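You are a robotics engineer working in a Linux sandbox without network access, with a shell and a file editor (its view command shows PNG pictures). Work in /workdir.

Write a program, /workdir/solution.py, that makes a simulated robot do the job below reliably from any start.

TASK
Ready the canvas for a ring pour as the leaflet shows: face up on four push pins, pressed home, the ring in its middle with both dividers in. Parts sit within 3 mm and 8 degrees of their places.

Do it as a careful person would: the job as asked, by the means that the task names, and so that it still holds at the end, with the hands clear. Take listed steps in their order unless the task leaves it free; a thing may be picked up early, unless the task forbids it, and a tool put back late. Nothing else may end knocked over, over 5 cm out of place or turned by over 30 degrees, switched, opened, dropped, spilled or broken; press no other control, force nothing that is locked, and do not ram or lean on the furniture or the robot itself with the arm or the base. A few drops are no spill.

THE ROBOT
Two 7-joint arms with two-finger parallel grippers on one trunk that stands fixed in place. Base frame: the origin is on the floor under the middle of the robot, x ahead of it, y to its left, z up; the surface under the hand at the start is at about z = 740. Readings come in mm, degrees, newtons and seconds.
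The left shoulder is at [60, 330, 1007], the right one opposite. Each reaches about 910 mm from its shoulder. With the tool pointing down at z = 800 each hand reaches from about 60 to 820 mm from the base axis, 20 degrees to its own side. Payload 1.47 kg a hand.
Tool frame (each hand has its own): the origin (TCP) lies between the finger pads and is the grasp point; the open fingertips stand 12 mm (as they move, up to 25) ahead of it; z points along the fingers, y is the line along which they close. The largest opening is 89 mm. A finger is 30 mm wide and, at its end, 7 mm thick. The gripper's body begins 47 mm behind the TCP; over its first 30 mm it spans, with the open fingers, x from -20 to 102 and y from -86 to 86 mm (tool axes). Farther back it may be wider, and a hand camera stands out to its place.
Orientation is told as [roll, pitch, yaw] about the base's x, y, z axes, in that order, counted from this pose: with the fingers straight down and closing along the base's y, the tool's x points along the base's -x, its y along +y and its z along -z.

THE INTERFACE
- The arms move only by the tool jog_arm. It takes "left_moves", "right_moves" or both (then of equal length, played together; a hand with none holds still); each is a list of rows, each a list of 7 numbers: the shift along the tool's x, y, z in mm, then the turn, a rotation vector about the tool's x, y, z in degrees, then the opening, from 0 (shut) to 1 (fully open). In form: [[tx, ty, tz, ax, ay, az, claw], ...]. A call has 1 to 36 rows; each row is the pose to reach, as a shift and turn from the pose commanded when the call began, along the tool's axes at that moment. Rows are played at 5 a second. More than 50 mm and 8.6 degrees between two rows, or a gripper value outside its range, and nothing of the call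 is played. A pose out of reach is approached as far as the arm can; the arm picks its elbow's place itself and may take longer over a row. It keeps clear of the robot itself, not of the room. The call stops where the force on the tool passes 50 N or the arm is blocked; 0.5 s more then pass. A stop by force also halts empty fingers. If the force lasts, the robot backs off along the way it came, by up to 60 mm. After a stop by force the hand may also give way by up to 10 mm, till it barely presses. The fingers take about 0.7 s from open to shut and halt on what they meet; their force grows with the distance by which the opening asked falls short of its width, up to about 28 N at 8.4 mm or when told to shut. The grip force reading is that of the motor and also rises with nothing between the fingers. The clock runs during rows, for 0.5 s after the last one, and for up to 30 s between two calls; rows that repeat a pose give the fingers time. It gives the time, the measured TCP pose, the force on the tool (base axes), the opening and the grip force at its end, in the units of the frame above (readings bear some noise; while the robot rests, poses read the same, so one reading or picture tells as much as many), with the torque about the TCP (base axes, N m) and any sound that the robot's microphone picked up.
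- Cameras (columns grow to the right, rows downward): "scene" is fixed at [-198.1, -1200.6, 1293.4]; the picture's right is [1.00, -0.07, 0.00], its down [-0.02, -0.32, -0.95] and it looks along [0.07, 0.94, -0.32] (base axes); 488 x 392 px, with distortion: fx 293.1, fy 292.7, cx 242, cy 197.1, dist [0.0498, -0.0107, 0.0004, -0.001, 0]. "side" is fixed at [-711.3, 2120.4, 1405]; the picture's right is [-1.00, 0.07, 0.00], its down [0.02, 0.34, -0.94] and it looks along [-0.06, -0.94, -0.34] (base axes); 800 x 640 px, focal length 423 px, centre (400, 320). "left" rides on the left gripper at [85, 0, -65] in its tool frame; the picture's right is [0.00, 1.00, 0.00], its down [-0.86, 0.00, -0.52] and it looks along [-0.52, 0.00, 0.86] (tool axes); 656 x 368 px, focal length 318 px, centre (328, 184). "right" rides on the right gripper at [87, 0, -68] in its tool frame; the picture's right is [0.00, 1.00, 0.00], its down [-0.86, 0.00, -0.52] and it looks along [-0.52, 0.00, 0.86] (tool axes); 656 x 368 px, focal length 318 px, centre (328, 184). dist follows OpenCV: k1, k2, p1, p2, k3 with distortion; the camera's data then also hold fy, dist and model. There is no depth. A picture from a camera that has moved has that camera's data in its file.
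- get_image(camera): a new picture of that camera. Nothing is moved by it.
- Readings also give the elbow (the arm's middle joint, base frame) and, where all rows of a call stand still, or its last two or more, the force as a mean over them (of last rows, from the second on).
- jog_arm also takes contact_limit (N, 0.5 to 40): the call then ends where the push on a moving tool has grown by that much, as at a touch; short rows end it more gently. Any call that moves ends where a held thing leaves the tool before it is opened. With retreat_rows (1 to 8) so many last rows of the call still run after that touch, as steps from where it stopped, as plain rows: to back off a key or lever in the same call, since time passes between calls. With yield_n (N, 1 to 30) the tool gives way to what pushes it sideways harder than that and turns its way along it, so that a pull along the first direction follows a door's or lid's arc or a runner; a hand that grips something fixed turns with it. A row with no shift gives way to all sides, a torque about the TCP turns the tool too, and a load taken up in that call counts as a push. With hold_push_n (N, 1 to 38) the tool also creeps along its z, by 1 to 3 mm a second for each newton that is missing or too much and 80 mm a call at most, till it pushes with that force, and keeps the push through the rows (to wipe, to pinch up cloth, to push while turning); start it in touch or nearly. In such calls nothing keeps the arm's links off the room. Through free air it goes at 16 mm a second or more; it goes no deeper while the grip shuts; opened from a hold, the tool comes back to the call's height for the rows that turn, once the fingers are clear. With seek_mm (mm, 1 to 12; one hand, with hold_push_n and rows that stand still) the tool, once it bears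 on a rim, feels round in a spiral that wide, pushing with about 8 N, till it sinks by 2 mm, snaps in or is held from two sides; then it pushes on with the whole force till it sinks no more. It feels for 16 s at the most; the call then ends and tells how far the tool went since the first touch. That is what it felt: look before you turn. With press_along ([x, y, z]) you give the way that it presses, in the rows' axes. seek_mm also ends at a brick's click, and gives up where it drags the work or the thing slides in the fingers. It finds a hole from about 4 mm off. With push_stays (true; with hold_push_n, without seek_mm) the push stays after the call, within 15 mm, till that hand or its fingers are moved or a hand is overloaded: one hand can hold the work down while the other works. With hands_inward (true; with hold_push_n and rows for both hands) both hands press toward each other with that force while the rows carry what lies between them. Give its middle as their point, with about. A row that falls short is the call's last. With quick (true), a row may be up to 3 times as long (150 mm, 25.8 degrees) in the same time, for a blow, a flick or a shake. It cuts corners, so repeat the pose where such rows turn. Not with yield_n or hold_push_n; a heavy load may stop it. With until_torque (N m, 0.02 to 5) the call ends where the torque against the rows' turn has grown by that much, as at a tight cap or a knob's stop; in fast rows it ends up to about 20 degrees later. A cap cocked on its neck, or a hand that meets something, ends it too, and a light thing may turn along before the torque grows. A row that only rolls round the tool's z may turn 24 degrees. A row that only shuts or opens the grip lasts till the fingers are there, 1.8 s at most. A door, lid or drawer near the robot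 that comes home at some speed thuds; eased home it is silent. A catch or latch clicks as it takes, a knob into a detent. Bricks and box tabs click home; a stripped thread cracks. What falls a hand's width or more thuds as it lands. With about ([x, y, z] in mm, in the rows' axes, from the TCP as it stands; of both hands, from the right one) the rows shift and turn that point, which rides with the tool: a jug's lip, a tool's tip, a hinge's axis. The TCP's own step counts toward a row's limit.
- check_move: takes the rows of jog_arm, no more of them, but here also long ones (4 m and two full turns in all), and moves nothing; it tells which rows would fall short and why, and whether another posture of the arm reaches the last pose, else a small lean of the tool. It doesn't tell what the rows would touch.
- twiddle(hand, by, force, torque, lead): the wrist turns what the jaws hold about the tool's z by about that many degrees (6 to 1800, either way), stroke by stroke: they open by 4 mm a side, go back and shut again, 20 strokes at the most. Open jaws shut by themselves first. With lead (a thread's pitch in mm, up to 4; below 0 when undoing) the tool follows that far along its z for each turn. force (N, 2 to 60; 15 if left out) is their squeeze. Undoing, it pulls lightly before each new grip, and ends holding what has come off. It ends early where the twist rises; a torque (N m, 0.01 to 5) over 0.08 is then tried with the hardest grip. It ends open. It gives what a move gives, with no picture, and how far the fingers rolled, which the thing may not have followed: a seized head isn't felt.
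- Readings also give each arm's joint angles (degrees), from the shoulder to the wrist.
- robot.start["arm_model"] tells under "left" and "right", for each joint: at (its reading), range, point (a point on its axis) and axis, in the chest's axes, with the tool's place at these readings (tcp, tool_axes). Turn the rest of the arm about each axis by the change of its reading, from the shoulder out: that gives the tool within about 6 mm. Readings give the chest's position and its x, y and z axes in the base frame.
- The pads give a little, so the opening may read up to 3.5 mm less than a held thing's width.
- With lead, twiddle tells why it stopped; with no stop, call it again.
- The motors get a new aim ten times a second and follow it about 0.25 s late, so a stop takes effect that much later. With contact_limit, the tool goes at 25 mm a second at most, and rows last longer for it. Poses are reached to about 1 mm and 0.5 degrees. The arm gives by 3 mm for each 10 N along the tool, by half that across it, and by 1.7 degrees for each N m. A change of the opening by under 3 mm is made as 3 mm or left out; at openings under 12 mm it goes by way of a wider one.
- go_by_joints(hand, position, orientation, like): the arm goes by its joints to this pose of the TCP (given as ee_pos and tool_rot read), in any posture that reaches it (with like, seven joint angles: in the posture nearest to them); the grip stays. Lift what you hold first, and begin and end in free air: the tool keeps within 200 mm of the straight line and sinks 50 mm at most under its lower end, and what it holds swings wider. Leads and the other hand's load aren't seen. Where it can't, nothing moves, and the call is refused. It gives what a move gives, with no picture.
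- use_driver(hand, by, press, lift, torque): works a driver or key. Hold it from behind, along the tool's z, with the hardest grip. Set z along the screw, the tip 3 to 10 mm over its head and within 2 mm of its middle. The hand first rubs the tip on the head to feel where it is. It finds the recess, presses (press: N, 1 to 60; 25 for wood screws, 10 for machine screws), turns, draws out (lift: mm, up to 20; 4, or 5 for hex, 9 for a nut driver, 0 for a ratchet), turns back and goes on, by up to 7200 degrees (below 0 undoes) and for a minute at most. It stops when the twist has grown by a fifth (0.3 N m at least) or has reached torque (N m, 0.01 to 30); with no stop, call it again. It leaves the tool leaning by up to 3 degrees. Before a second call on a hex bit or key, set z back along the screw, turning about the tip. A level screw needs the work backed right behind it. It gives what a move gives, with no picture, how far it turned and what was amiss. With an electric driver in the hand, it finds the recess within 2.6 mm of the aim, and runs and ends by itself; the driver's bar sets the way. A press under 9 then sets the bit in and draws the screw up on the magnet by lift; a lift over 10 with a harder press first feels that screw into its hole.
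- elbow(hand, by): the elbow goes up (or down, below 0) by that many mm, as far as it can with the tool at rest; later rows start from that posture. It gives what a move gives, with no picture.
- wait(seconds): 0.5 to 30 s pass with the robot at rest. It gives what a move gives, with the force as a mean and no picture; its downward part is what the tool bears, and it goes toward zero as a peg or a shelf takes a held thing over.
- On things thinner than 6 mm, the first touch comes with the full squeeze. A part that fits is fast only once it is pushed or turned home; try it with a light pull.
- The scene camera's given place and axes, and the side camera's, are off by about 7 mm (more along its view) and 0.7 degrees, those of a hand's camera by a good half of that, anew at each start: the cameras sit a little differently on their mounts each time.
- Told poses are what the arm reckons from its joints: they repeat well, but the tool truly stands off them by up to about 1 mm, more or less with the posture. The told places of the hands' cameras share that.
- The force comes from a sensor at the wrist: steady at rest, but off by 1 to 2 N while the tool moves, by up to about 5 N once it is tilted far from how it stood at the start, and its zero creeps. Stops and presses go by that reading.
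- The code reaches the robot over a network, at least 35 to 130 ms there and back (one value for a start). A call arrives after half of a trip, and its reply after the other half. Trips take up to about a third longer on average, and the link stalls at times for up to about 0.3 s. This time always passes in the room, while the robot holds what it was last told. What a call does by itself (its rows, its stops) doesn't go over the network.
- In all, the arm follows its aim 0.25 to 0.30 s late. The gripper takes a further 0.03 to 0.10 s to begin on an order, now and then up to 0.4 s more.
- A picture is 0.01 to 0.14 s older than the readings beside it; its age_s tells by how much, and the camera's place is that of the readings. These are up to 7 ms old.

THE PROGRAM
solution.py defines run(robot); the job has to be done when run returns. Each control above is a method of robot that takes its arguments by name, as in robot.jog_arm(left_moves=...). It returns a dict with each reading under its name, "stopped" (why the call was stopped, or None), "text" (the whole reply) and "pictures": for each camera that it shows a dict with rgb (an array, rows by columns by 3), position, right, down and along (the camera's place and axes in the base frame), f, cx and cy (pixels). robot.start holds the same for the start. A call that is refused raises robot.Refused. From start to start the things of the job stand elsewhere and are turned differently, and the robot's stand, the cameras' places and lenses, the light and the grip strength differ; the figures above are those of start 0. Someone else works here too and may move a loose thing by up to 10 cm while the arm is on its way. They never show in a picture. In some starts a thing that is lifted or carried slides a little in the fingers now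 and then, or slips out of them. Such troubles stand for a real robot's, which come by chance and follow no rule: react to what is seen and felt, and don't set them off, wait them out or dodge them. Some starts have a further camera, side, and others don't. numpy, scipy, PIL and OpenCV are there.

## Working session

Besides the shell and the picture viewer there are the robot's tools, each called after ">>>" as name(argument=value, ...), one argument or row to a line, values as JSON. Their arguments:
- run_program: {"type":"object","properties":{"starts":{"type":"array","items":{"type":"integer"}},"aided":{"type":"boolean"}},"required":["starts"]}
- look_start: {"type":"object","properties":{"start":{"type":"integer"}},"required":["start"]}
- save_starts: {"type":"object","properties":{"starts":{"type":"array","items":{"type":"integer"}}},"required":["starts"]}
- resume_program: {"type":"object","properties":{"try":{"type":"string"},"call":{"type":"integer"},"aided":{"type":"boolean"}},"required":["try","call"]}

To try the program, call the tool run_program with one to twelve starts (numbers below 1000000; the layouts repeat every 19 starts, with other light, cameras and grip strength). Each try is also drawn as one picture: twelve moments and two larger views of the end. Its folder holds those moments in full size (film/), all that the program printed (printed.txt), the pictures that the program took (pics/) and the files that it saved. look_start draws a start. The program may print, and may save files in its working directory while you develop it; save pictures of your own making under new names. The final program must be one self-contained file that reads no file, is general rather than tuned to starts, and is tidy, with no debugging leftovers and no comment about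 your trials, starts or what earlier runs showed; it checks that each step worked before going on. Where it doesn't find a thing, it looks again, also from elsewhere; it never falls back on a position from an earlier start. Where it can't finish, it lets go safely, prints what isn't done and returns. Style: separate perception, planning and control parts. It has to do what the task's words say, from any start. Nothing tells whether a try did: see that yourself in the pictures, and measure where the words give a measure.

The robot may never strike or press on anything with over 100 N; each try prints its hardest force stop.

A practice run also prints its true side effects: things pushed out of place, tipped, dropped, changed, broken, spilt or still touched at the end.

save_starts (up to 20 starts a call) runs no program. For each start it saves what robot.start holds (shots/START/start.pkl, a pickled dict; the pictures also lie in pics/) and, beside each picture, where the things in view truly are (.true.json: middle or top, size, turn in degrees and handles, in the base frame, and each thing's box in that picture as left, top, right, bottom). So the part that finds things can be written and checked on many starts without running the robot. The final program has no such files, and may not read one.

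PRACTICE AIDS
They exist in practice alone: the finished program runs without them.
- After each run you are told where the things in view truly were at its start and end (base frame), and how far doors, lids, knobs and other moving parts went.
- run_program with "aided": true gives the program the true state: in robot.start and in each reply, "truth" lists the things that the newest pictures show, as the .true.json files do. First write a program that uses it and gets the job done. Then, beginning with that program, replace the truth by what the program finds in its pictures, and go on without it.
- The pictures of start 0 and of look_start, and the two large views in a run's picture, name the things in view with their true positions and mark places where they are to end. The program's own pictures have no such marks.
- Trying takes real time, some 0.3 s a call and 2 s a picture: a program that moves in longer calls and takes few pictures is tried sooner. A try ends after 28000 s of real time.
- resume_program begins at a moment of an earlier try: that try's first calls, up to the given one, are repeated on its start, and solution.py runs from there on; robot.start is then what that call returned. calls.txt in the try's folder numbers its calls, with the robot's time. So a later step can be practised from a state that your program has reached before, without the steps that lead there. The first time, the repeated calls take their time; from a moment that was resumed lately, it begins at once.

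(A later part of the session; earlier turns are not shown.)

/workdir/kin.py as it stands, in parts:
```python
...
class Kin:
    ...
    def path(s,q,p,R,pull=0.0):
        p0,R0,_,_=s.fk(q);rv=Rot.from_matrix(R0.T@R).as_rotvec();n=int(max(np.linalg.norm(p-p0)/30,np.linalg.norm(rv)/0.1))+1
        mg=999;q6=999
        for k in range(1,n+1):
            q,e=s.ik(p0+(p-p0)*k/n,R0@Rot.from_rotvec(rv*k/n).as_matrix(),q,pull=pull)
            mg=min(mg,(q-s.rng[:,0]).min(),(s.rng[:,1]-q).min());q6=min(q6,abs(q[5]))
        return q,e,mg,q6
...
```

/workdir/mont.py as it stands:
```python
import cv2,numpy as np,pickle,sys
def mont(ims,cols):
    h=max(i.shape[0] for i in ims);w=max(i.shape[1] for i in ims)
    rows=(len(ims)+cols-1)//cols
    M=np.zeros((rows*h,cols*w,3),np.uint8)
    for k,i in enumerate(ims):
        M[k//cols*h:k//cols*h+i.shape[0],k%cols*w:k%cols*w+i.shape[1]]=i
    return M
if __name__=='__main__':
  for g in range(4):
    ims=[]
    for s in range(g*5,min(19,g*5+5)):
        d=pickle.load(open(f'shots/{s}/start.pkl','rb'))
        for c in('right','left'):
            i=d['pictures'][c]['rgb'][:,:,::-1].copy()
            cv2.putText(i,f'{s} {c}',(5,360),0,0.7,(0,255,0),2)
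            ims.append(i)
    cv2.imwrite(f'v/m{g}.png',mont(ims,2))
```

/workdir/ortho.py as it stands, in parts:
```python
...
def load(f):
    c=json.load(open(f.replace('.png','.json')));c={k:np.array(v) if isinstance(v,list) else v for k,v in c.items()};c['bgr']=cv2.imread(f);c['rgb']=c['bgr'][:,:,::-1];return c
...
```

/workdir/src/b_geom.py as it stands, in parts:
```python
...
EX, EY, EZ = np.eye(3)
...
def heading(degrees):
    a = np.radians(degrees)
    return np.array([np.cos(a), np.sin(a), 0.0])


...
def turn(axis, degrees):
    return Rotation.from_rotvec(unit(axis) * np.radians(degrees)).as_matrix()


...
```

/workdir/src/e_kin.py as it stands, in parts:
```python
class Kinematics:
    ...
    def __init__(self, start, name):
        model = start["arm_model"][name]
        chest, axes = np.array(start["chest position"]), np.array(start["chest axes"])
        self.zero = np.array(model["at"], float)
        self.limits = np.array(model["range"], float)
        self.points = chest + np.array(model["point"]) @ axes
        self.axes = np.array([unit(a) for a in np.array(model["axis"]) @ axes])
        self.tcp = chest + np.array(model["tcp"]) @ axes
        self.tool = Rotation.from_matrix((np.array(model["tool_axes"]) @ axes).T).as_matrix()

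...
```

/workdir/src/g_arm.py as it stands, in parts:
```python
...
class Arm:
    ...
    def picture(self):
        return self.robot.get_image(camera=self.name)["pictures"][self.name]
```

>>> run_program(
  starts=[0,14,11,1],
  aided=true,
)

```text
start 0: the program ran to its end; ended at 181 s after 100 calls; force stops 0; side effects: none; picture: runs/005_start0/film.png
truly, at the start (base frame, mm): primed canvas middle [422.0, -10.0, 755.0], turned -90.0 degrees; pouring ring middle [287.0, -213.0, 769.0], turned 61.0 degrees; pink divider middle [463.0, -200.0, 776.0], turned 0.0 degrees; teal divider middle [463.0, -270.0, 776.0], turned 0.0 degrees; push pin middle [330.0, 211.0, 755.0], turned -171.0 degrees; push pin middle [494.0, 264.0, 755.0], turned 45.0 degrees; push pin middle [484.0, 211.0, 755.0], turned -32.0 degrees; push pin middle [390.0, 345.0, 755.0], turned 27.0 degrees; canvas work board middle [400.0, -10.0, 751.0], turned -90.0 degrees; leaflet middle [697.0, 4.0, 873.0], turned -96.0 degrees
truly, at the end (base frame, mm): primed canvas middle [422.0, -10.0, 755.0], turned -90.0 degrees; pouring ring middle [287.0, -213.0, 769.0], turned 61.0 degrees; pink divider middle [463.0, -200.0, 776.0], turned 0.0 degrees; teal divider middle [463.0, -270.0, 776.0], turned 0.0 degrees; push pin middle [330.0, 211.0, 755.0], turned -171.0 degrees; push pin middle [484.0, 211.0, 755.0], turned -32.0 degrees; push pin middle [390.0, 345.0, 755.0], turned 27.0 degrees; canvas work board middle [400.0, -10.0, 751.0], turned -90.0 degrees; leaflet middle [697.0, 4.0, 873.0], turned -96.0 degrees
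-200.7, 1079.1] [0.1, 31.0, -179.7] F [0.3, 0.1, 0.1] T [-0.05, 0.02, 0.0] w 88.9 0.1 q [1, -45, 19, 145, 6, 48, 15] 
  [117.2] r n7  at [330.7, -380.4, 1080.7] [0.0, 31.0, -179.7] F [0.1, -0.1, 0.0] T [-0.04, 0.0, 0.01] w 88.9 0.0 q [-3, -69, -7, 156, -3, 62, -8] 
  [121.8] l n19  at [329.5, 224.9, 829.1] [-0.2, 9.9, 90.2] F [-0.1, 0.4, -0.1] T [-0.07, -0.02, 0.01] w 88.9 0.1 q [40, -26, -28, 166, -4, 34, -71] 
  [126.4] l n19  at [315.9, 211.4, 829.1] [-0.3, 9.9, 179.9] F [0.2, 0.0, -0.3] T [0.01, 0.02, 0.0] w 88.9 0.2 q [18, -29, 11, 172, 1, 28, 27] 
  [131.1] l n19  at [493.6, 277.8, 830.1] [0.1, 10.0, 90.2] F [-0.2, -0.2, 0.2] T [0.03, -0.06, 0.01] w 88.9 0.0 q [24, 6, -20, 134, 19, 40, -101] 
  [135.8] l n19  at [480.5, 264.2, 829.6] [-0.4, 10.0, -179.9] F [0.2, -0.1, 0.2] T [0.02, 0.03, 0.01] w 88.9 0.1 q [30, 0, -21, 145, -4, 24, 13] 
  [140.4] l n19  at [483.9, 224.9, 829.6] [-0.2, 9.9, 90.2] F [-0.1, -0.2, 0.1] T [0.03, -0.02, 0.0] w 88.9 0.0 q [25, 5, -14, 136, 18, 37, -93] 
  [145.0] l n19  at [470.5, 211.4, 829.6] [0.0, 9.9, 180.0] F [-0.1, 0.3, 0.2] T [-0.03, -0.03, 0.01] w 88.9 0.1 q [31, 0, -14, 145, -6, 25, 22] 
  [149.7] l n19  at [389.4, 358.9, 830.2] [0.1, 10.0, 90.2] F [-0.4, 0.2, 0.4] T [-0.01, -0.08, 0.02] w 88.9 0.0 q [28, -14, -39, 154, 1, 38, -100] 
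  [154.4] l n19  at [375.5, 345.3, 829.9] [-0.3, 10.1, -179.9] F [-0.4, -0.1, -0.2] T [0.01, -0.08, -0.01] w 88.9 0.1 q [3, -21, -7, 167, -5, 24, 1] 
  [157.0] l n9  at [329.0, 378.7, 1081.6] [-0.2, 10.1, -179.9] F [-0.1, 0.1, -0.4] T [-0.01, -0.04, -0.01] w 88.9 0.0 q [2, -50, -8, 139, -6, 79, -3] 
  [161.5] r n19  at [287.4, -253.0, 856.2] [0.0, 30.6, -90.0] F [0.1, 0.0, 0.1] T [0.0, 0.02, 0.02] w 88.9 0.2 q [34, -52, -51, 173, -10, 47, -84] 
  [164.2] r n19  at [272.9, -235.5, 857.4] [-1.0, 23.2, -127.7] F [-0.2, -0.5, 0.4] T [0.05, 0.01, 0.02] w 88.9 0.0 q [54, -115, -76, 181, -76, 91, 2] 
  [167.3] r n11  at [435.1, -235.5, 897.3] [0.4, 25.0, -179.9] F [0.2, -0.2, 0.2] T [-0.01, 0.01, 0.02] w 88.9 0.1 q [93, -74, -67, 154, -87, 77, 72] 
  [171.9] r n19  at [462.6, -218.1, 900.0] [0.1, -0.2, -90.0] F [0.1, -0.2, 0.0] T [0.03, 0.0, 0.01] w 88.9 0.2 q [114, -76, -73, 127, -68, 94, -24] 
  [179.0] r n31  at [462.7, -250.3, 900.0] [0.2, 0.4, 101.8] F [-0.3, 0.0, -0.4] T [0.01, -0.03, 0.01] w 88.9 0.1 q [101, -50, -77, 131, -52, 73, 129] 
  [180.7] r n5  at [462.9, -252.4, 900.3] [0.2, 0.4, 90.1] F [0.0, -0.4, -0.2] T [0.06, -0.01, 0.01] w 88.9 0.1 q [100, -48, -77, 131, -50, 71, 139]

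start 14: the program ran to its end; ended at 176 s after 98 calls; force stops 0; side effects: none; picture: runs/005_start14/film.png
truly, at the start (base frame, mm): primed canvas middle [468.0, -75.0, 755.0], turned -89.0 degrees; pouring ring middle [592.0, -327.0, 769.0], turned -177.0 degrees; pink divider middle [510.0, -264.0, 776.0], turned 1.0 degrees; teal divider middle [511.0, -334.0, 776.0], turned 1.0 degrees; push pin middle [320.0, 146.0, 755.0], turned 93.0 degrees; push pin middle [395.0, 196.0, 755.0], turned -18.0 degrees; push pin middle [354.0, 90.0, 755.0], turned -98.0 degrees; push pin middle [506.0, 145.0, 755.0], turned -63.0 degrees; canvas work board middle [446.0, -75.0, 751.0], turned -89.0 degrees; leaflet middle [773.0, -77.0, 873.0], turned -83.0 degrees
truly, at the end (base frame, mm): primed canvas middle [468.0, -75.0, 755.0], turned -89.0 degrees; pouring ring middle [592.0, -327.0, 769.0], turned -177.0 degrees; pink divider middle [510.0, -264.0, 776.0], turned 1.0 degrees; teal divider middle [511.0, -334.0, 776.0], turned 1.0 degrees; push pin middle [320.0, 146.0, 755.0], turned 93.0 degrees; push pin middle [395.0, 196.0, 755.0], turned -18.0 degrees; push pin middle [354.0, 90.0, 755.0], turned -98.0 degrees; push pin middle [506.0, 145.0, 755.0], turned -63.0 degrees; canvas work board middle [446.0, -75.0, 751.0], turned -89.0 degrees; leaflet middle [773.0, -77.0, 873.0], turned -83.0 degrees
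truly, parts that move: teal mailer left inner wall turns from 90 (shut) to 0 (open) degrees: 0 at the start, 0 to 0 on the way, 0 at the end; teal mailer left wall top turns from 90 (shut) to 0 (open) degrees: 0 at the start, 0 to 0 on the way, 0 at the end
 r n7  at [411.9, -199.3, 1078.7] [0.1, 31.1, -179.9] F [0.4, 0.5, -0.1] T [-0.07, 0.05, -0.06] w 88.9 0.0 q [4, -45, 17, 145, 2, 48, 18] 
  [112.6] r n7  at [330.4, -379.2, 1080.8] [0.0, 31.1, -179.9] F [0.6, 0.6, 0.2] T [-0.07, 0.08, -0.06] w 88.9 0.0 q [0, -69, -9, 156, -6, 62, -5] 
  [117.1] l n19  at [319.0, 160.2, 829.8] [0.3, 9.6, 90.3] F [-0.3, -0.1, 0.3] T [0.01, -0.05, 0.01] w 88.9 0.1 q [34, -19, -4, 163, 13, 32, -71] 
  [121.6] l n19  at [306.3, 145.7, 829.6] [-0.2, 9.7, -179.7] F [-0.2, 0.3, 0.3] T [-0.05, -0.02, -0.01] w 88.9 0.1 q [13, -24, 31, 166, 12, 28, 32] 
  [126.1] l n19  at [394.1, 210.0, 829.5] [0.3, 9.5, 90.3] F [-0.3, 0.0, 0.1] T [-0.01, -0.05, 0.02] w 88.9 0.1 q [24, -9, -8, 153, 14, 34, -85] 
  [130.7] l n19  at [380.6, 196.4, 829.4] [-0.1, 9.7, -179.6] F [0.2, -0.1, 0.2] T [0.0, 0.01, 0.01] w 88.9 0.1 q [8, -14, 16, 160, 0, 24, 25] 
  [135.2] l n19  at [353.6, 103.8, 829.0] [0.4, 9.9, 90.3] F [-0.4, 0.3, -0.1] T [-0.06, -0.05, 0.02] w 88.9 0.1 q [31, -7, 3, 152, 17, 30, -69] 
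  [139.7] l n19  at [339.7, 90.2, 829.5] [0.0, 9.7, -179.8] F [-0.3, 0.3, 0.1] T [-0.05, -0.06, 0.0] w 88.9 0.1 q [18, -9, 25, 154, -5, 27, 48] 
  [144.2] l n19  at [505.3, 159.0, 828.8] [0.1, 10.0, 90.2] F [-0.4, 0.1, -0.2] T [-0.02, -0.06, 0.02] w 88.9 0.0 q [6, 11, 11, 128, 11, 37, -81] 
  [148.7] l n19  at [491.3, 146.0, 828.6] [-0.3, 9.8, -180.0] F [-0.3, 0.3, 0.2] T [-0.04, -0.04, 0.0] w 88.9 0.0 q [24, 7, 0, 136, -9, 27, 31] 
  [152.2] l n14  at [329.3, 379.8, 1081.4] [-0.2, 9.9, -180.0] F [-0.4, 0.0, 0.0] T [-0.01, -0.06, 0.0] w 88.9 0.1 q [11, -51, -14, 139, -11, 80, 2] 
  [156.8] r n19  at [591.6, -365.5, 854.9] [-0.2, 31.0, -90.0] F [-1.5, -0.9, 3.2] T [-0.14, -0.19, -0.1] w 88.9 0.1 q [26, 37, -51, 101, 58, 79, -137] 
  [161.3] r n19  at [552.2, -327.2, 855.6] [0.0, 30.6, -179.9] F [0.4, 0.4, 0.2] T [-0.04, 0.07, -0.03] w 88.9 0.2 q [83, 25, -76, 139, 81, 17, -61] 
  [162.8] r n4  at [481.8, -298.6, 898.7] [0.0, 25.0, -179.8] F [0.3, 0.4, 0.1] T [-0.05, 0.05, -0.03] w 88.9 0.1 q [119, 38, -110, 150, 64, 34, -40] 
  [167.4] r n19  at [511.2, -281.5, 901.1] [0.0, -0.1, -90.0] F [-0.1, 0.1, 0.1] T [-0.02, -0.03, 0.0] w 88.9 0.0 q [87, 14, -84, 126, 17, 53, -97] 
  [174.3] r n31  at [510.5, -313.5, 901.3] [0.1, 0.1, 101.8] F [-0.1, 0.0, 0.0] T [0.0, -0.03, 0.01] w 88.9 0.0 q [83, 52, -96, 122, 54, 75, 41] 
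  [175.9] r n5  at [510.7, -315.9, 901.2] [0.2, 0.0, 90.1] F [0.0, 0.3, 0.0] T [-0.04, -0.01, 0.0] w 88.9 0.1 q [82, 53, -97, 122, 55, 76, 51]

start 11: the program ran to its end; ended at 173 s after 98 calls; force stops 0; side effects: none; picture: runs/005_start11/film.png
truly, at the start (base frame, mm): primed canvas middle [463.0, -163.0, 755.0], turned -90.0 degrees; pouring ring middle [324.0, -420.0, 769.0], turned 25.0 degrees; pink divider middle [502.0, -353.0, 776.0], turned 0.0 degrees; teal divider middle [502.0, -423.0, 776.0], turned 0.0 degrees; push pin middle [317.0, -36.0, 755.0], turned 137.0 degrees; push pin middle [401.0, -16.0, 755.0], turned 25.0 degrees; push pin middle [470.0, -16.0, 755.0], turned -38.0 degrees; push pin middle [506.0, 68.0, 755.0], turned 110.0 degrees; canvas work board middle [441.0, -163.0, 751.0], turned -90.0 degrees; leaflet middle [747.0, -178.0, 873.0], turned -87.0 degrees
truly, at the end (base frame, mm): primed canvas middle [463.0, -163.0, 755.0], turned -90.0 degrees; pouring ring middle [324.0, -420.0, 769.0], turned 25.0 degrees; pink divider middle [502.0, -353.0, 776.0], turned 0.0 degrees; teal divider middle [502.0, -423.0, 776.0], turned 0.0 degrees; push pin middle [317.0, -36.0, 755.0], turned 137.0 degrees; push pin middle [401.0, -16.0, 755.0], turned 25.0 degrees; push pin middle [470.0, -16.0, 755.0], turned -38.0 degrees; push pin middle [506.0, 68.0, 755.0], turned 110.0 degrees; canvas work board middle [441.0, -163.0, 751.0], turned -90.0 degrees; leaflet middle [747.0, -178.0, 873.0], turned -87.0 degrees; teal mailer left inner wall middle [435.0, -781.0, 741.0], turned to 0.0 degrees (shut 90.0, open 0.0); teal mailer left wall top middle [435.0, -815.0, 741.0], turned to 0.0 degrees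 (shut 90.0, open 0.0)
truly, parts that move: teal mailer left inner wall turns from 90 (shut) to 0 (open) degrees: 0 at the start, 0 to 0 on the way, 0 at the end; teal mailer left wall top turns from 90 (shut) to 0 (open) degrees: 0 at the start, 0 to 0 on the way, 0 at the end; teal mailer left front ear turns from 90 (shut) to 0 (open) degrees: -0 at the start, -0 to -0 on the way, -0 at the end; teal mailer left outer wall turns from 90 (shut) to 0 (open) degrees: -0 at the start, -0 to -0 on the way, -0 at the end
[107.3] r n6  at [411.6, -200.1, 1078.7] [-0.3, 31.3, 179.5] F [1.2, 2.4, 1.2] T [-0.3, 0.25, -0.17] w 88.8 0.1 q [13, -43, 10, 146, -6, 48, 26] 
  [109.3] r n7  at [329.3, -380.0, 1079.4] [-0.2, 30.9, 179.8] F [1.3, 2.5, 1.6] T [-0.32, 0.29, -0.17] w 88.8 0.1 q [7, -71, -13, 156, -13, 63, 1] 
  [114.0] l n19  at [317.0, -23.1, 827.8] [0.0, 9.8, 90.3] F [0.0, 0.1, 0.1] T [-0.03, 0.01, 0.01] w 88.8 0.0 q [20, 3, 32, 141, 8, 27, -45] 
  [118.4] l n19  at [303.4, -36.0, 827.4] [0.1, 10.0, -179.8] F [0.0, 0.2, -0.3] T [-0.02, 0.0, 0.0] w 88.8 0.0 q [32, 5, 25, 138, -20, 33, 75] 
  [122.9] l n19  at [400.6, -2.3, 827.7] [-0.1, 10.1, 90.1] F [0.2, -0.1, 0.0] T [0.01, 0.04, 0.0] w 88.8 0.1 q [9, 11, 33, 132, 2, 30, -50] 
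  [127.5] l n19  at [387.5, -16.7, 827.5] [-0.1, 10.1, 179.9] F [-0.1, 0.2, 0.1] T [-0.01, 0.0, 0.0] w 88.8 0.2 q [32, 10, 16, 131, -19, 32, 64] 
  [132.0] l n19  at [470.1, -2.9, 827.5] [-0.2, 9.8, 90.0] F [-0.2, 0.1, 0.1] T [-0.03, -0.01, 0.02] w 88.8 0.0 q [3, 22, 34, 120, -7, 35, -48] 
  [136.5] l n19  at [456.4, -16.7, 828.1] [-0.1, 10.0, -179.7] F [-0.1, 0.3, -0.2] T [-0.04, -0.02, 0.0] w 88.8 0.0 q [32, 17, 11, 121, -18, 35, 56] 
  [141.0] l n19  at [505.3, 81.7, 828.2] [0.0, 10.0, 90.2] F [-0.1, 0.1, -0.6] T [-0.04, -0.01, 0.02] w 88.8 0.1 q [-4, 18, 31, 123, 0, 36, -63] 
  [145.5] l n19  at [491.9, 68.1, 827.8] [0.0, 9.9, -179.9] F [0.0, -0.2, -0.1] T [0.02, 0.0, 0.02] w 88.8 0.1 q [22, 13, 10, 127, -14, 31, 44] 
  [149.1] l n15  at [328.9, 379.7, 1079.2] [0.1, 9.9, -179.9] F [-0.1, 0.1, 0.0] T [0.0, -0.01, 0.01] w 88.8 0.0 q [7, -50, -11, 140, -9, 80, 0] 
  [153.5] r n19  at [324.3, -458.5, 855.1] [0.2, 31.2, -90.1] F [-0.6, -0.2, 0.5] T [-0.02, -0.06, -0.06] w 88.8 0.1 q [43, -66, -82, 144, -37, 73, -92] 
  [157.6] r n19  at [291.4, -425.8, 856.3] [0.9, 27.7, -169.1] F [1.1, 2.1, 1.3] T [-0.3, 0.23, -0.11] w 88.8 0.0 q [4, -115, -84, 180, -82, 87, -4] 
  [159.7] r n7  at [473.5, -387.0, 898.7] [0.1, 25.1, -179.8] F [1.1, 1.6, 1.2] T [-0.2, 0.22, -0.09] w 88.8 0.0 q [72, -82, -72, 149, -88, 73, 45] 
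  [164.2] r n19  at [501.5, -370.4, 900.7] [0.2, -0.3, -90.1] F [0.2, -0.1, -0.2] T [0.02, 0.03, 0.0] w 88.8 0.0 q [97, -75, -74, 122, -70, 94, -46] 
  [171.1] r n31  at [501.5, -402.2, 900.8] [0.2, 0.3, 102.0] F [0.4, -0.4, 0.2] T [0.05, 0.06, 0.0] w 88.8 0.1 q [89, -53, -82, 123, -55, 76, 109] 
  [172.7] r n5  at [501.1, -404.5, 900.2] [-0.3, 0.2, 90.3] F [0.0, -0.1, 0.4] T [0.02, 0.01, 0.0] w 88.8 0.0 q [88, -51, -83, 124, -53, 74, 119]

start 1: the program ran to its end; ended at 180 s after 100 calls; force stops 0; side effects: none; picture: runs/005_start1/film.png
truly, at the start (base frame, mm): primed canvas middle [472.0, 90.0, 755.0], turned -90.0 degrees; pouring ring middle [340.0, -152.0, 769.0], turned -13.0 degrees; pink divider middle [513.0, -100.0, 776.0], turned 0.0 degrees; teal divider middle [513.0, -170.0, 776.0], turned 0.0 degrees; push pin middle [284.0, 155.0, 754.0], turned 170.0 degrees; push pin middle [319.0, 229.0, 755.0], turned 107.0 degrees; push pin middle [471.0, -40.0, 755.0], turned 115.0 degrees; push pin middle [382.0, 414.0, 755.0], turned -150.0 degrees; canvas work board middle [450.0, 90.0, 751.0], turned -90.0 degrees; leaflet middle [766.0, 52.0, 873.0], turned -100.0 degrees
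truly, at the end (base frame, mm): primed canvas middle [472.0, 90.0, 755.0], turned -90.0 degrees; pouring ring middle [340.0, -152.0, 769.0], turned -13.0 degrees; pink divider middle [513.0, -100.0, 776.0], turned 0.0 degrees; teal divider middle [513.0, -170.0, 776.0], turned 0.0 degrees; push pin middle [284.0, 155.0, 754.0], turned 170.0 degrees; push pin middle [319.0, 229.0, 755.0], turned 107.0 degrees; push pin middle [471.0, -40.0, 755.0], turned 115.0 degrees; push pin middle [382.0, 414.0, 755.0], turned -150.0 degrees; canvas work board middle [450.0, 90.0, 751.0], turned -90.0 degrees; leaflet middle [766.0, 52.0, 873.0], turned -100.0 degrees
truly, parts that move: teal mailer left inner wall turns from 90 (shut) to 0 (open) degrees: 0 at the start, 0 to 0 on the way, 0 at the end; teal mailer left wall top turns from 90 (shut) to 0 (open) degrees: 0 at the start, 0 to 0 on the way, 0 at the end; teal mailer left front ear turns from 90 (shut) to 0 (open) degrees: -0 at the start, -0 to -0 on the way, -0 at the end; teal mailer left outer wall turns from 90 (shut) to 0 (open) degrees: -0 at the start, -0 to -0 on the way, -0 at the end
-200.3, 1079.5] [0.0, 30.8, 179.8] F [-0.5, 0.0, -0.2] T [-0.01, -0.05, -0.01] w 88.9 0.1 q [-18, -53, 33, 144, 25, 53, 0] 
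  [114.5] r n7  at [330.2, -380.3, 1080.7] [-0.1, 30.9, 179.8] F [0.2, 0.1, -0.3] T [-0.02, 0.0, -0.01] w 88.9 0.1 q [-21, -68, 2, 155, 14, 63, -22] 
  [119.0] l n19  at [284.4, 169.1, 827.6] [-0.1, 9.8, 90.1] F [0.4, 0.0, 0.2] T [-0.01, 0.07, -0.02] w 88.9 0.0 q [47, -29, -20, 170, -2, 32, -58] 
  [123.5] l n19  at [270.6, 155.8, 827.7] [-0.1, 10.1, 179.7] F [0.5, 0.5, 0.0] T [-0.06, 0.08, 0.0] w 88.9 0.1 q [27, -32, 20, 172, 6, 30, 40] 
  [128.0] l n19  at [320.2, 243.2, 828.4] [0.0, 10.0, 89.8] F [0.2, 0.0, 0.1] T [0.01, 0.04, -0.01] w 88.9 0.1 q [39, -30, -31, 168, -9, 36, -71] 
  [132.6] l n19  at [306.0, 229.1, 828.6] [0.0, 10.2, 179.8] F [0.4, 0.0, -0.2] T [0.0, 0.05, 0.0] w 88.9 0.1 q [18, -35, 8, 176, 0, 29, 24] 
  [137.1] l n19  at [470.0, -27.2, 828.6] [-0.2, 10.1, 90.0] F [0.4, 0.3, -0.1] T [-0.04, 0.07, -0.02] w 88.9 0.2 q [28, 20, 10, 116, 6, 36, -56] 
  [141.7] l n19  at [456.0, -40.3, 828.5] [0.1, 10.3, 179.7] F [0.5, 0.3, -0.1] T [-0.04, 0.08, 0.0] w 88.9 0.1 q [58, 20, -14, 118, -4, 34, 48] 
  [146.2] l n19  at [383.1, 427.7, 829.0] [0.0, 10.1, 89.9] F [0.5, 0.1, 0.0] T [-0.01, 0.08, -0.01] w 88.9 0.0 q [31, -14, -54, 151, -3, 40, -109] 
  [150.8] l n19  at [369.6, 414.4, 829.3] [-0.3, 10.1, 179.6] F [0.4, 0.5, -0.2] T [-0.06, 0.06, 0.0] w 88.9 0.0 q [2, -21, -21, 166, -11, 24, -9] 
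  [153.3] l n9  at [329.8, 379.4, 1079.9] [0.0, 10.4, 179.7] F [0.4, 0.2, 0.0] T [-0.03, 0.07, -0.01] w 88.9 0.0 q [3, -50, -9, 140, -6, 79, -3] 
  [157.8] r n19  at [340.0, -191.3, 856.2] [-0.4, 31.0, -90.1] F [0.3, 0.0, -0.4] T [0.01, 0.03, 0.02] w 88.9 0.0 q [32, -24, -23, 163, 35, 38, -106] 
  [164.0] r n19  at [300.5, -151.9, 856.6] [0.0, 30.8, 179.9] F [0.2, 0.1, -0.1] T [-0.01, 0.01, -0.01] w 88.9 0.0 q [74, -41, -32, 172, -71, 44, 99] 
  [166.3] r n7  at [484.6, -135.2, 898.9] [0.2, 24.9, -179.8] F [0.2, 0.2, -0.1] T [-0.03, 0.01, -0.01] w 88.9 0.0 q [89, -12, -63, 141, -48, 29, 64] 
  [170.8] r n19  at [513.2, -117.7, 900.8] [-0.2, 0.1, -90.0] F [0.3, 0.1, -0.4] T [-0.03, 0.06, 0.01] w 88.9 0.0 q [136, -36, -100, 113, -39, 65, -37] 
  [177.8] r n31  at [513.1, -150.3, 900.7] [0.1, -0.3, 102.0] F [0.2, 0.3, -0.4] T [-0.05, 0.04, 0.01] w 88.9 0.0 q [149, -12, -125, 118, -12, 54, 108] 
  [179.4] r n5  at [512.9, -152.6, 901.0] [0.3, 0.0, 90.0] F [0.3, 0.2, -0.4] T [-0.03, 0.05, 0.0] w 88.9 0.0 q [150, -12, -126, 118, -12, 54, 120]
```

```bash
cd /workdir; ls runs; cut -c1-210 runs/*_start14/printed.txt | head -40
```

```text
002_start0
003_start0
004_start0
005_start0
005_start1
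005_start11
005_start14
  [1.4] l n4  at [437.1, 150.6, 1100.1] [0.0, -0.1, 0.1] F [-0.4, -0.2, -0.2] T [0.02, -0.06, 0.0] w 88.9 0.0 q [39, -11, -12, 107, -2, 84, -152] 
  [2.9] r n4  at [529.7, -304.2, 1100.0] [0.0, -0.1, 0.1] F [0.1, 0.0, 0.0] T [-0.01, 0.02, 0.0] w 88.9 0.0 q [-79, 26, 102, 95, -25, 90, -156] 
  [7.2] l n0 {'unwind': array([ 18., -43.,   7., 146., -10.,  49.,  29.])} at [411.2, 199.9, 1078.5] [0.1, 31.0, -179.8] F [0.0, -0.1, -0.2] T [0.01, -0.02, 0.0] w 88.9 0.1 q [17, -43, 7, 145, -9, 48, 28] 
  [11.7] r n0 {'unwind': array([ 18., -43.,   7., 146., -10.,  49.,  29.])} at [411.6, -200.2, 1078.8] [0.1, 30.9, 180.0] F [0.7, 0.4, 0.4] T [-0.06, 0.13, -0.03] w 88.9 0.0 q [17, -42, 7, 145, -9, 49, 28] 
  [14.0] r n7  at [329.9, -379.8, 1079.4] [0.1, 31.0, -180.0] F [0.5, 0.6, 0.1] T [-0.08, 0.07, -0.05] w 88.9 0.0 q [11, -72, -15, 155, -17, 64, 5] 
  [16.8] l n11  at [429.1, -75.4, 932.2] [0.1, 31.0, -179.9] F [0.1, 0.2, 0.0] T [-0.02, 0.01, -0.02] w 88.9 0.0 q [9, 10, 47, 120, -49, 45, 89] 
  [17.9] l n2  at [428.9, -74.9, 932.2] [0.1, 31.0, -179.9] F [-0.1, 0.4, -0.1] T [-0.05, -0.02, -0.03] w 88.9 0.1 q [9, 10, 47, 120, -49, 44, 89] 
  [18.7] l n1  at [428.9, -74.8, 933.3] [0.1, 31.0, -179.8] F [0.1, 0.2, -0.3] T [-0.02, -0.02, -0.01] w 88.9 0.2 q [9, 10, 47, 120, -49, 44, 89] 
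  [19.7] l n2  at [428.9, -74.8, 933.2] [0.1, 31.0, -179.9] F [0.1, 0.0, -0.2] T [0.0, -0.01, 0.0] w 88.9 0.0 q [9, 10, 47, 120, -49, 44, 89] 
  [20.5] l n1  at [429.3, -74.8, 932.4] [-0.3, 30.8, 179.6] F [-0.1, 0.1, -0.3] T [0.01, -0.05, 0.0] w 88.9 0.1 q [9, 10, 47, 120, -49, 45, 88] 
  [25.2] l n20  at [467.6, -139.3, 945.6] [-0.1, -0.2, 90.0] F [-0.2, 0.0, -0.2] T [0.0, -0.03, 0.0] w 88.9 0.1 q [12, 44, 57, 75, -36, 79, -21] 
  [26.3] l n2  at [467.7, -139.0, 945.4] [-0.2, -0.3, 90.0] F [-0.2, 0.1, -0.2] T [-0.01, -0.03, 0.0] w 88.9 0.1 q [12, 44, 57, 75, -36, 79, -21] 
  [27.1] l n1  at [467.9, -138.9, 945.5] [0.3, 0.0, 89.5] F [0.0, -0.3, 0.0] T [0.04, -0.01, 0.0] w 88.9 0.1 q [12, 44, 57, 75, -36, 79, -22] 
  [28.1] l n2  at [467.8, -139.0, 945.5] [0.3, 0.0, 89.5] F [0.0, -0.3, -0.1] T [0.04, 0.0, 0.0] w 88.9 0.0 q [12, 44, 57, 75, -36, 79, -21] 
  [28.9] l n1  at [467.8, -139.0, 945.5] [0.2, 0.0, 90.0] F [-0.2, 0.0, -0.2] T [-0.01, -0.03, -0.01] w 88.9 0.1 q [12, 44, 57, 75, -36, 79, -21] 
  [32.5] l n14  at [438.9, -88.7, 953.8] [0.0, 9.9, 25.2] F [-0.4, 0.0, -0.4] T [-0.02, -0.04, 0.01] w 88.9 0.1 q [-8, 47, 76, 88, -36, 79, -84] 
  [33.5] l n2  at [439.4, -88.6, 954.1] [-0.1, 9.9, 25.3] F [-0.5, 0.1, -0.2] T [-0.02, -0.06, 0.01] w 88.9 0.2 q [-8, 47, 76, 88, -36, 79, -84] 
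  [34.3] l n1  at [439.4, -88.6, 954.2] [-0.1, 9.9, 24.8] F [-0.3, -0.1, -0.1] T [0.01, -0.04, 0.01] w 88.9 0.0 q [-8, 47, 76, 88, -36, 80, -85] 
  [35.3] l n2  at [439.4, -88.6, 954.1] [-0.1, 9.9, 24.8] F [-0.3, -0.2, 0.0] T [0.02, -0.05, 0.01] w 88.9 0.0 q [-8, 47, 76, 88, -36, 80, -85] 
  [36.1] l n1  at [440.5, -87.7, 953.9] [-0.1, 9.9, 24.8] F [-0.4, 0.0, -0.2] T [0.0, -0.06, 0.0] w 88.9 0.1 q [-8, 47, 76, 88, -36, 80, -85] 
  [43.1] l n31  at [459.7, -56.6, 953.7] [-6.1, -1.9, -166.9] F [-0.2, -0.2, 0.0] T [0.03, -0.03, -0.01] w 88.9 0.0 q [11, 28, 42, 88, -19, 77, 70] 
  [47.5] l n19  at [468.3, -43.3, 953.7] [-0.4, 10.2, -90.0] F [-0.4, 0.3, 0.2] T [-0.04, -0.06, -0.02] w 88.9 0.0 q [22, 25, 28, 87, -18, 78, 144] 
  [48.5] l n2  at [468.2, -43.3, 953.6] [-0.4, 10.2, -90.0] F [-0.3, 0.2, 0.0] T [-0.02, -0.05, -0.01] w 88.9 0.0 q [22, 25, 28, 87, -18, 78, 144] 
  [49.3] l n1  at [468.2, -43.4, 954.8] [0.3, 10.0, -89.9] F [-0.2, -0.3, -0.1] T [0.04, -0.04, -0.02] w 88.9 0.1 q [22, 24, 28, 88, -18, 78, 145] 
  [50.4] l n2  at [468.1, -43.4, 954.5] [0.3, 10.0, -89.9] F [-0.2, -0.2, -0.1] T [0.04, -0.03, -0.01] w 88.9 0.1 q [22, 24, 28, 88, -18, 78, 145] 
  [51.2] l n1  at [468.4, -43.3, 953.4] [-0.1, 9.7, -90.0] F [0.0, 0.2, 0.2] T [-0.03, 0.0, 0.0] w 88.9 0.1 q [22, 24, 28, 88, -18, 77, 144] 
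  [56.1] l n21  at [467.3, -5.9, 921.9] [25.3, 19.9, 179.9] F [-0.3, -0.1, -0.1] T [0.0, -0.03, 0.03] w 88.9 0.1 q [0, 0, 39, 136, 31, 14, 6] 
  [57.1] l n2  at [467.4, -5.7, 921.9] [25.3, 19.9, 180.0] F [-0.3, -0.1, -0.2] T [-0.01, -0.05, 0.04] w 88.9 0.0 q [0, 0, 39, 136, 31, 14, 7] 
  [57.9] l n1  at [467.0, -5.6, 922.9] [25.0, 20.3, 179.9] F [-0.3, -0.3, -0.1] T [0.03, -0.05, 0.05] w 88.9 0.1 q [0, 0, 39, 137, 30, 13, 7] 
  [59.0] l n2  at [467.0, -5.6, 922.8] [25.0, 20.3, 179.9] F [-0.4, -0.4, -0.2] T [0.04, -0.05, 0.06] w 88.9 0.0 q [0, 0, 39, 137, 30, 13, 7] 
  [59.8] l n1  at [467.9, -5.2, 922.6] [24.8, 19.6, -179.6] F [-0.4, 0.0, -0.2] T [-0.02, -0.05, 0.03] w 88.9 0.0 q [0, 0, 39, 136, 29, 14, 9] 
  [62.5] l n10  at [411.5, 199.8, 1080.0] [0.2, 30.7, -179.7] F [0.0, 0.0, 0.0] T [0.0, 0.0, 0.0] w 88.9 0.1 q [-8, -48, 27, 145, 15, 50, 8] 
  [64.5] l n7  at [329.9, 379.4, 1081.6] [0.2, 30.8, -179.7] F [-0.1, 0.2, -0.1] T [-0.02, -0.02, -0.02] w 88.9 0.1 q [-12, -68, -2, 155, 5, 62, -15] 
  [67.8] r n13  at [429.4, -74.1, 932.2] [-0.1, 31.2, 179.8] F [0.7, 0.6, 0.3] T [-0.09, 0.1, -0.05] w 88.9 0.1 q [2, -17, 36, 147, -23, 24, 60] 
  [68.8] r n2  at [429.2, -74.1, 932.3] [-0.1, 31.2, 179.9] F [0.6, 0.6, 0.3] T [-0.07, 0.08, -0.06] w 88.9 0.1 q [3, -17, 36, 147, -23, 24, 59] 
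  [69.6] r n1  at [429.4, -75.3, 932.7] [0.2, 30.8, -180.0] F [0.5, 0.4, -0.1] T [-0.05, 0.05, -0.04] w 88.9 0.1 q [3, -17, 35, 147, -22, 24, 59] 
  [70.6] r n2  at [428.9, -75.3, 932.9] [0.2, 30.8, -180.0] F [0.4, 0.4, 0.3] T [-0.06, 0.08, -0.04] w 88.9 0.0 q [3, -17, 35, 147, -22, 24, 59] 
  [71.4] r n1  at [429.7, -74.9, 932.8] [-0.1, 31.2, 179.9] F [0.5, 0.5, 0.3] T [-0.07, 0.09, -0.04] w 88.9 0.0 q [3, -17, 36, 147, -23, 24, 59] 
  [76.3] r n20  at [468.2, -11.2, 945.7] [0.1, 0.2, -89.9] F [0.1, -0.1, -0.1] T [0.01, 0.01, 0.0] w 88.9 0.0 q [12, 11, 27, 108, -5, 61, -48] 
  [77.3] r n2  at [468.0, -11.1, 945.9] [0.1, 0.2, -89.9] F [0.1, -0.1, 0.1] T [0.02, 0.01, 0.0] w 88.9 0.1 q [12, 11, 27, 108, -5, 61, -47] 
```

```bash
cd /workdir; cat > src/c_vision.py <<'E'
# ======================================================================================
# Perception: cameras
# ======================================================================================

class Mount:
    """How a hand camera truly sits, as a correction to what the robot tells of it."""

    SPREAD = np.array([4.0, 4.0, 6.0, 0.6, 0.6, 0.6, 0.01])

    def __init__(self):
        self.error = np.zeros(7)    # shift, turn (degrees), relative focal length


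class View:
    """A picture, with its camera's place and the pose of the tool that carried it."""

    def __init__(self, picture, mount, tool=None):
        rgb = np.asarray(picture["rgb"])
        self.focal, self.centre = float(picture["f"]), np.array([picture["cx"], picture["cy"]], float)
        if picture.get("dist") is not None:
            lens = np.array([[self.focal, 0, self.centre[0]], [0, picture.get("fy", self.focal), self.centre[1]], [0, 0, 1]])
            ideal = lens.copy()
            ideal[1, 1] = self.focal
            rgb = cv2.undistort(rgb, lens, np.asarray(picture["dist"], float), None, ideal)
        self.rgb = rgb.astype(np.float32)
        self.told_position = np.array(picture["position"], float)
        self.told_axes = Rotation.from_matrix(
            np.column_stack([picture["right"], picture["down"], picture["along"]])).as_matrix()
        self.mount, self.tool = mount, tool

    def camera(self):
        error = self.mount.error
        axes = self.told_axes @ Rotation.from_rotvec(error[3:6], degrees=True).as_matrix()
        return self.told_position + self.told_axes @ error[:3], axes, self.focal * (1 + error[6])

    @property
    def position(self):
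        return self.camera()[0]

    def project(self, points):
        position, axes, focal = self.camera()
        local = (np.asarray(points) - position) @ axes
        return self.centre - 0.5 + focal * local[..., :2] / np.maximum(local[..., 2:], 1.0)

    def rays(self, pixels):
        _, axes, focal = self.camera()
        flat = (np.asarray(pixels, float) - self.centre + 0.5) / focal
        rays = np.concatenate([flat, np.ones_like(flat[..., :1])], -1) @ axes.T
        return rays / np.linalg.norm(rays, axis=-1, keepdims=True)

    def on_level(self, pixels, z):
        rays, position = self.rays(pixels), self.position
        return position + rays * (z - position[2]) / np.minimum(rays[..., 2:], -1e-3)

    def holds(self, pixels, border=3):
        height, width = self.rgb.shape[:2]
        return ((pixels[..., 0] > border) & (pixels[..., 0] < width - 1 - border)
                & (pixels[..., 1] > border) & (pixels[..., 1] < height - 1 - border))

    def plan(self, image, centre, reach, step, fill=0.0):
        """The image as a square map of the level through centre: rows along x, columns along y."""
        ticks = np.arange(-reach, reach + step / 2, step)
        grid = np.stack(np.meshgrid(ticks, ticks, [0.0], indexing="ij"), -1)[:, :, 0] + centre
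        pixels = self.project(grid).astype(np.float32)
        return cv2.remap(image, pixels[..., 0], pixels[..., 1], cv2.INTER_LINEAR, borderValue=fill), grid

    def log_ratio(self, top, bottom, blur=0.8):
        smooth = cv2.GaussianBlur(self.rgb, (0, 0), blur) + 8
        return np.log(smooth[..., top] / smooth[..., bottom])

    @property
    def grey(self):
        return self.rgb.mean(axis=2)


def sample(image, pixels):
    return ndimage.map_coordinates(image, [pixels[..., 1], pixels[..., 0]], order=1, mode="nearest")


def find_edges(view, image, points, tangents, outwards, reach, least):
    """Where the image rises most steeply, going outwards across a model's edge.

    Gives the pixels, the edge's normals in the picture, and which of the points have such a rise.
    """
    pixels = view.project(points)
    along = view.project(points + 0.1 * tangents) - pixels
    along /= np.linalg.norm(along, axis=1, keepdims=True) + 1e-9
    normals = along[:, ::-1] * [1, -1]
    normals *= np.sign(np.sum(normals * (view.project(points + 0.1 * outwards) - pixels), 1))[:, None]
    steps = np.arange(-reach - 3, reach + 3.01, 0.25)
    spots = (pixels[:, None, None] + normals[:, None, None] * steps[:, None, None]
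             + along[:, None, None] * np.arange(-1.5, 1.6, 1.0)[:, None])
    slope = 4 * ndimage.gaussian_filter1d(sample(image, spots).mean(2), 3.0, axis=1, order=1, mode="nearest")
    peak = 12 + np.argmax(slope[:, 12:-12], axis=1)
    before, top, after = (slope[np.arange(len(peak)), peak + k] for k in (-1, 0, 1))
    offset = steps[peak] + 0.125 * np.clip((after - before) / np.maximum(2 * top - before - after, 1e-9), -1, 1)
    found = pixels + normals * offset[:, None]
    return found, normals, (top > least) & (top >= before) & (top >= after) & view.holds(found)


def edge_misfit(view, points, found, normals):
    return np.sum((view.project(points) - found) * normals, axis=1)


# ======================================================================================
# Perception: the canvas
# ======================================================================================

class Square:
    """A level square: the middle of its top face, and its turn."""

    def __init__(self, centre, yaw):
        self.centre, self.yaw = np.array(centre, float), float(yaw)

    @property
    def axes(self):
        return turn(EZ, self.yaw)

    def point(self, x, y, z=0.0):
        return self.centre + self.axes @ [x, y, z]

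    def local(self, points):
        return (np.asarray(points) - self.centre) @ self.axes

    def outline(self, half, count=18):
        """Points round a square of that half side, with their tangents and outward directions."""
        spots = np.linspace(-half + 8, half - 8, count)
        outwards = np.repeat([heading(self.yaw + 90 * k) for k in range(4)], count, axis=0)
        tangents = np.cross(EZ, outwards)
        return self.centre + half * outwards + np.tile(spots, 4)[:, None] * tangents, tangents, outwards


def match_square(view, image, z, zones, step=3.0):
    """The best match of a square pattern on a level. zones: (from, to, value) by distance from its middle."""
    middle = view.on_level(view.centre, z)
    plan, grid = view.plan(image, middle, 450, step, fill=float(np.median(image)))
    size = int(max(zone[1] for zone in zones) * 1.42 / step)
    ticks = np.arange(-size, size + 1) * step
    x, y = np.meshgrid(ticks, ticks, indexing="ij")
    best = (-1.0, None)
    for yaw in range(-45, 45, 3):
        c, s, _ = heading(yaw)
        distance = np.maximum(abs(x * c + y * s), abs(y * c - x * s))
        pattern, mask = np.zeros(x.shape, np.float32), np.zeros(x.shape, np.float32)
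        for near, far, value in zones:
            zone = (distance >= near) & (distance < far)
            pattern[zone], mask[zone] = value, 1
        pattern = (pattern - pattern[mask > 0].mean()) * mask
        total, squares = (cv2.matchTemplate(p, mask, cv2.TM_CCORR) for p in (plan, plan * plan))
        spread = np.maximum(squares - total * total / mask.sum(), 0) + mask.sum() * 0.03 ** 2
        score = cv2.matchTemplate(plan, pattern, cv2.TM_CCORR) / np.sqrt(spread * np.sum(pattern ** 2))
        i, j = np.unravel_index(np.argmax(score), score.shape)
        if score[i, j] > best[0]:
            best = (float(score[i, j]), Square(grid[i + size, j + size], yaw))
    return best


def spot_frame(view, z):
    """The face-down canvas, roughly: a wooden square between white cloth. Gives (score, square)."""
    return match_square(view, view.log_ratio(0, 2), z, [(0, 62, 0.0), (76, WOOD_HALF - 2, 1.0), (WOOD_HALF + 2, 108, -0.1)])


def frame_edges(view, square, reach):
    """Where the wood of the frame meets the cloth that is folded over it."""
    points, tangents, outwards = square.outline(WOOD_HALF)
    found, normals, good = find_edges(view, np.log(view.rgb[..., 2] + 8), points, tangents, outwards, reach, 0.05)
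    warmth, grey = view.log_ratio(0, 2), view.grey
    inner, outer = (view.project(points + d * outwards) - view.project(points) + found for d in (-4.0, 4.0))
    good &= (sample(warmth, inner) - sample(warmth, outer) > 0.15) & (sample(grey, inner) > 0.4 * sample(grey, outer))
    return found, normals, good


def fit_square(views, square, half, edges_of, reaches=(7, 3), mounts=(), free_height=False):
    """Fits a square, and the given mounts with it, to its edges in the views.

    Gives the square and the share of its outline that was seen where it should be.
    """
    for reach in reaches:
        edges = [edges_of(view, square, reach) for view in views]
        begin = square

        def misfit(x):
            for k, mount in enumerate(mounts):
                mount.error = x[4 + 7 * k:11 + 7 * k].copy()
            points = Square(begin.centre + x[:3], begin.yaw + x[3]).outline(half)[0]
            parts = [edge_misfit(view, points, found, normals)[good] for view, (found, normals, good) in zip(views, edges)]
            parts += [mount.error / Mount.SPREAD for mount in mounts]
            return np.concatenate(parts + [x[:4] * [0.01, 0.01, 0.01 if free_height else 30.0, 0.01]])

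        guess = np.concatenate([np.zeros(4)] + [mount.error for mount in mounts])
        scale = np.concatenate([np.ones(4)] + [Mount.SPREAD for _ in mounts])
        x = least_squares(misfit, guess, loss="soft_l1", f_scale=0.7, x_scale=scale).x
        errors = misfit(x)[:sum(edge[2].sum() for edge in edges)]
        square = Square(begin.centre + x[:3], begin.yaw + x[3])
    return square, np.sum(np.abs(errors) < 1.2) / sum(len(edge[2]) for edge in edges)


E
cat > src/a_const.py <<'E'
FULL_OPENING = 89.0
WOOD_HALF = 92.6
E
cat > off.py <<'E'
import json,glob,os,sys,time
for f in ['a_head','a_const','b_geom','c_vision','d_parts','e_kin','f_plan']:
    if os.path.exists(f'/workdir/src/{f}.py'): exec(compile(open(f'/workdir/src/{f}.py').read(),f,'exec'))
from mont import mont
np.set_printoptions(suppress=True,linewidth=200,precision=2)
def loadpic(f):
    c=json.load(open(f.replace('.png','.json')));c['rgb']=cv2.imread(f)[:,:,::-1].copy();return c
def runviews(d,mounts=None):
    mounts=mounts or {'left':Mount(),'right':Mount()}
    out=[]
    for f in sorted(glob.glob(d+'/pics/*.png')):
        n=f.split('_')[-1][:-4]
        if n in mounts and not f.split('/')[-1].startswith('000'):
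            v=View(loadpic(f),mounts[n]);v.name=f.split('/')[-1];out.append(v)
    return out,mounts
def bgr(v): return np.ascontiguousarray(v.rgb[:,:,::-1]).astype(np.uint8)
E
cat > t1.py <<'E'
exec(open('off.py').read())
for s in (0,1,11,14):
    V,M=runviews(f'runs/005_start{s}')
    t=time.time()
    for v in V[:2]:
        sc,sq=spot_frame(v,764);print(s,v.name,round(sc,2),sq.centre,sq.yaw)
    cal=V[2:12]
    # first: each view on its own
    sq,sh=fit_square(cal,sq,WOOD_HALF,frame_edges,(9,4,3),list(M.values()),True)
    print(sq.centre,round(sq.yaw,2),round(sh,2),M['left'].error,M['right'].error,'f%',100*M['left'].error[6],100*M['right'].error[6],time.time()-t)
    for v in V[:12]:
        q,sh=fit_square([v],sq,WOOD_HALF,frame_edges,(3,),free_height=True)
        f,n,g=frame_edges(v,q,3);e=edge_misfit(v,q.outline(WOOD_HALF)[0],f,n)[g]
        print('   ',v.name,q.centre-sq.centre,round(q.yaw-sq.yaw,2),round(sh,2),'rms px',e.std().round(2))
E
python3 t1.py
```

```text
0 006_left.png 0.84 [424.86  -5.11 764.  ] 0.0
0 007_right.png 0.88 [423.26 -11.69 764.  ] 0.0
[422.02 -10.79 763.74] -0.25 0.97 [  3.11   1.53 -10.92  -0.33  -0.61   0.01  -0.01] [ 0.11 -1.85 -2.68 -0.25  0.4   0.19 -0.01] f% -0.7641785275882057 -0.5092671090273319 0.4047238826751709
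    006_left.png [-0.31  0.2  -1.67] 0.1 0.86 rms px 0.65
    007_right.png [ 0.66 -0.58 -0.55] -0.05 0.88 rms px 0.21
    016_left.png [ 0.2   0.37 -0.13] 0.07 1.0 rms px 0.15
    023_left.png [-0.04  1.01 -0.05] -0.02 0.99 rms px 0.14
    030_left.png [-0.09  0.85 -0.18] -0.01 0.99 rms px 0.15
    039_left.png [ 0.11  0.67 -0.04] 0.04 0.99 rms px 0.16
    046_left.png [0.02 0.29 0.04] 0.03 0.99 rms px 0.15
    055_right.png [ 0.07 -0.53  0.15] -0.06 1.0 rms px 0.14
    062_right.png [-0.06 -0.58  0.19] -0.02 1.0 rms px 0.16
    069_right.png [-0.25 -0.57 -0.3 ] 0.03 0.99 rms px 0.13
    078_right.png [ 0.24 -0.72  0.06] -0.04 1.0 rms px 0.14
    085_right.png [-0.16 -0.21 -0.28] 0.02 0.99 rms px 0.18
1 006_left.png 0.94 [475.61  98.1  764.  ] 0.0
1 007_right.png 0.94 [472.    91.58 764.  ] 0.0
[471.58  90.04 764.43] -0.12 0.98 [ 3.66  3.51 -2.52 -0.03  0.29  0.33  0.  ] [ 4.4  -1.19 -1.92 -0.08  0.11 -0.17 -0.01] f% 0.31373904886562587 -0.6277868657644409 0.39405298233032227
    006_left.png [-0.05  0.17 -1.83] -0.04 0.92 rms px 0.56
    007_right.png [-0.03  1.13 -0.56] -0.07 0.96 rms px 0.67
    016_left.png [0.27 0.55 0.27] -0.02 1.0 rms px 0.14
    023_left.png [ 0.63  0.02 -0.05] -0.03 1.0 rms px 0.11
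    030_left.png [ 0.23  0.45 -0.29] -0.03 1.0 rms px 0.09
    039_left.png [1.06 0.61 0.31] 0.09 0.99 rms px 0.1
    046_left.png [-0.43  0.01  0.14] -0.04 0.99 rms px 0.14
    055_right.png [-0.23 -0.27 -0.1 ] -0.01 1.0 rms px 0.15
    062_right.png [ 0.02 -0.19  0.12] -0.01 1.0 rms px 0.11
    069_right.png [-0.56 -0.45 -0.27] 0.03 0.99 rms px 0.11
    078_right.png [-0.26 -0.46 -0.08] -0.02 1.0 rms px 0.14
    085_right.png [-0.15 -0.03  0.17] 0.03 0.99 rms px 0.13
11 006_left.png 0.43 [692.   -34.36 764.  ] 0.0
11 007_right.png 0.94 [ 466.64 -164.54  764.  ] 0.0
[ 463.42 -163.11  764.49] -0.59 1.0 [ 3.86 -1.45 -1.93  0.2  -0.32 -0.22 -0.01] [-0.54  1.1  -2.75 -0.07 -0.02  0.02 -0.  ] f% -0.8033100758221303 -0.04184472357606174 0.38867783546447754
    006_left.png [-0.78 -2.1   0.17] -0.02 0.64 rms px 0.41
    007_right.png [ 0.72  0.43 -0.38] -0.08 0.93 rms px 0.13
    016_left.png [ 0.06  0.11 -0.01] 0.03 1.0 rms px 0.14
    023_left.png [-0.47 -0.32  0.2 ] -0.02 1.0 rms px 0.15
    030_left.png [-0.22  0.04 -0.04] -0.01 1.0 rms px 0.1
    039_left.png [-0.33 -0.2  -0.05] 0.02 1.0 rms px 0.12
    046_left.png [-0.27  0.06 -0.16] -0.02 1.0 rms px 0.11
    056_right.png [0.13 0.18 0.15] 0.03 1.0 rms px 0.15
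    063_right.png [ 0.13 -0.08 -0.05] -0.04 0.99 rms px 0.38
    067_right.png [ 0.46 -0.06 -0.07] 0.01 1.0 rms px 0.09
    076_right.png [0.12 0.03 0.03] 0.0 0.99 rms px 0.14
    083_right.png [ 0.34 -0.02  0.06] -0.02 1.0 rms px 0.11
14 006_left.png 0.95 [461.48 -71.63 764.  ] 0.0
14 007_right.png 0.93 [470.08 -71.75 764.  ] 0.0
[467.95 -74.05 764.33] 0.63 0.96 [ 0.7  -3.35  2.56  0.17  0.58 -0.38  0.01] [ 5.46  2.58 -2.37 -0.17 -0.47  0.08  0.  ] f% 0.7051881866333616 0.03999482472710846 0.4020514488220215
    006_left.png [ 0.62 -1.36  1.02] -0.1 0.97 rms px 0.36
    007_right.png [-0.24  1.36  0.67] 0.1 0.92 rms px 0.16
    016_left.png [ 0.12 -0.58  0.21] -0.05 1.0 rms px 0.18
    023_left.png [ 0.44 -0.31 -0.14] 0.02 0.99 rms px 0.16
    030_left.png [ 0.58 -0.67 -0.01] 0.01 1.0 rms px 0.1
    039_left.png [ 0.37 -0.84 -0.22] 0.01 1.0 rms px 0.16
    046_left.png [ 0.17 -0.1   0.19] -0.04 1.0 rms px 0.14
    056_right.png [-0.3   0.26  0.  ] 0.09 1.0 rms px 0.15
    060_right.png [-0.29  0.74 -0.12] -0.09 0.97 rms px 0.14
    067_right.png [-0.34  1.04  0.37] -0.02 0.97 rms px 0.14
    076_right.png [-0.66  0.6   0.05] -0.04 0.97 rms px 0.16
    083_right.png [-0.24  0.26  0.08] 0.06 0.99 rms px 0.22
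```

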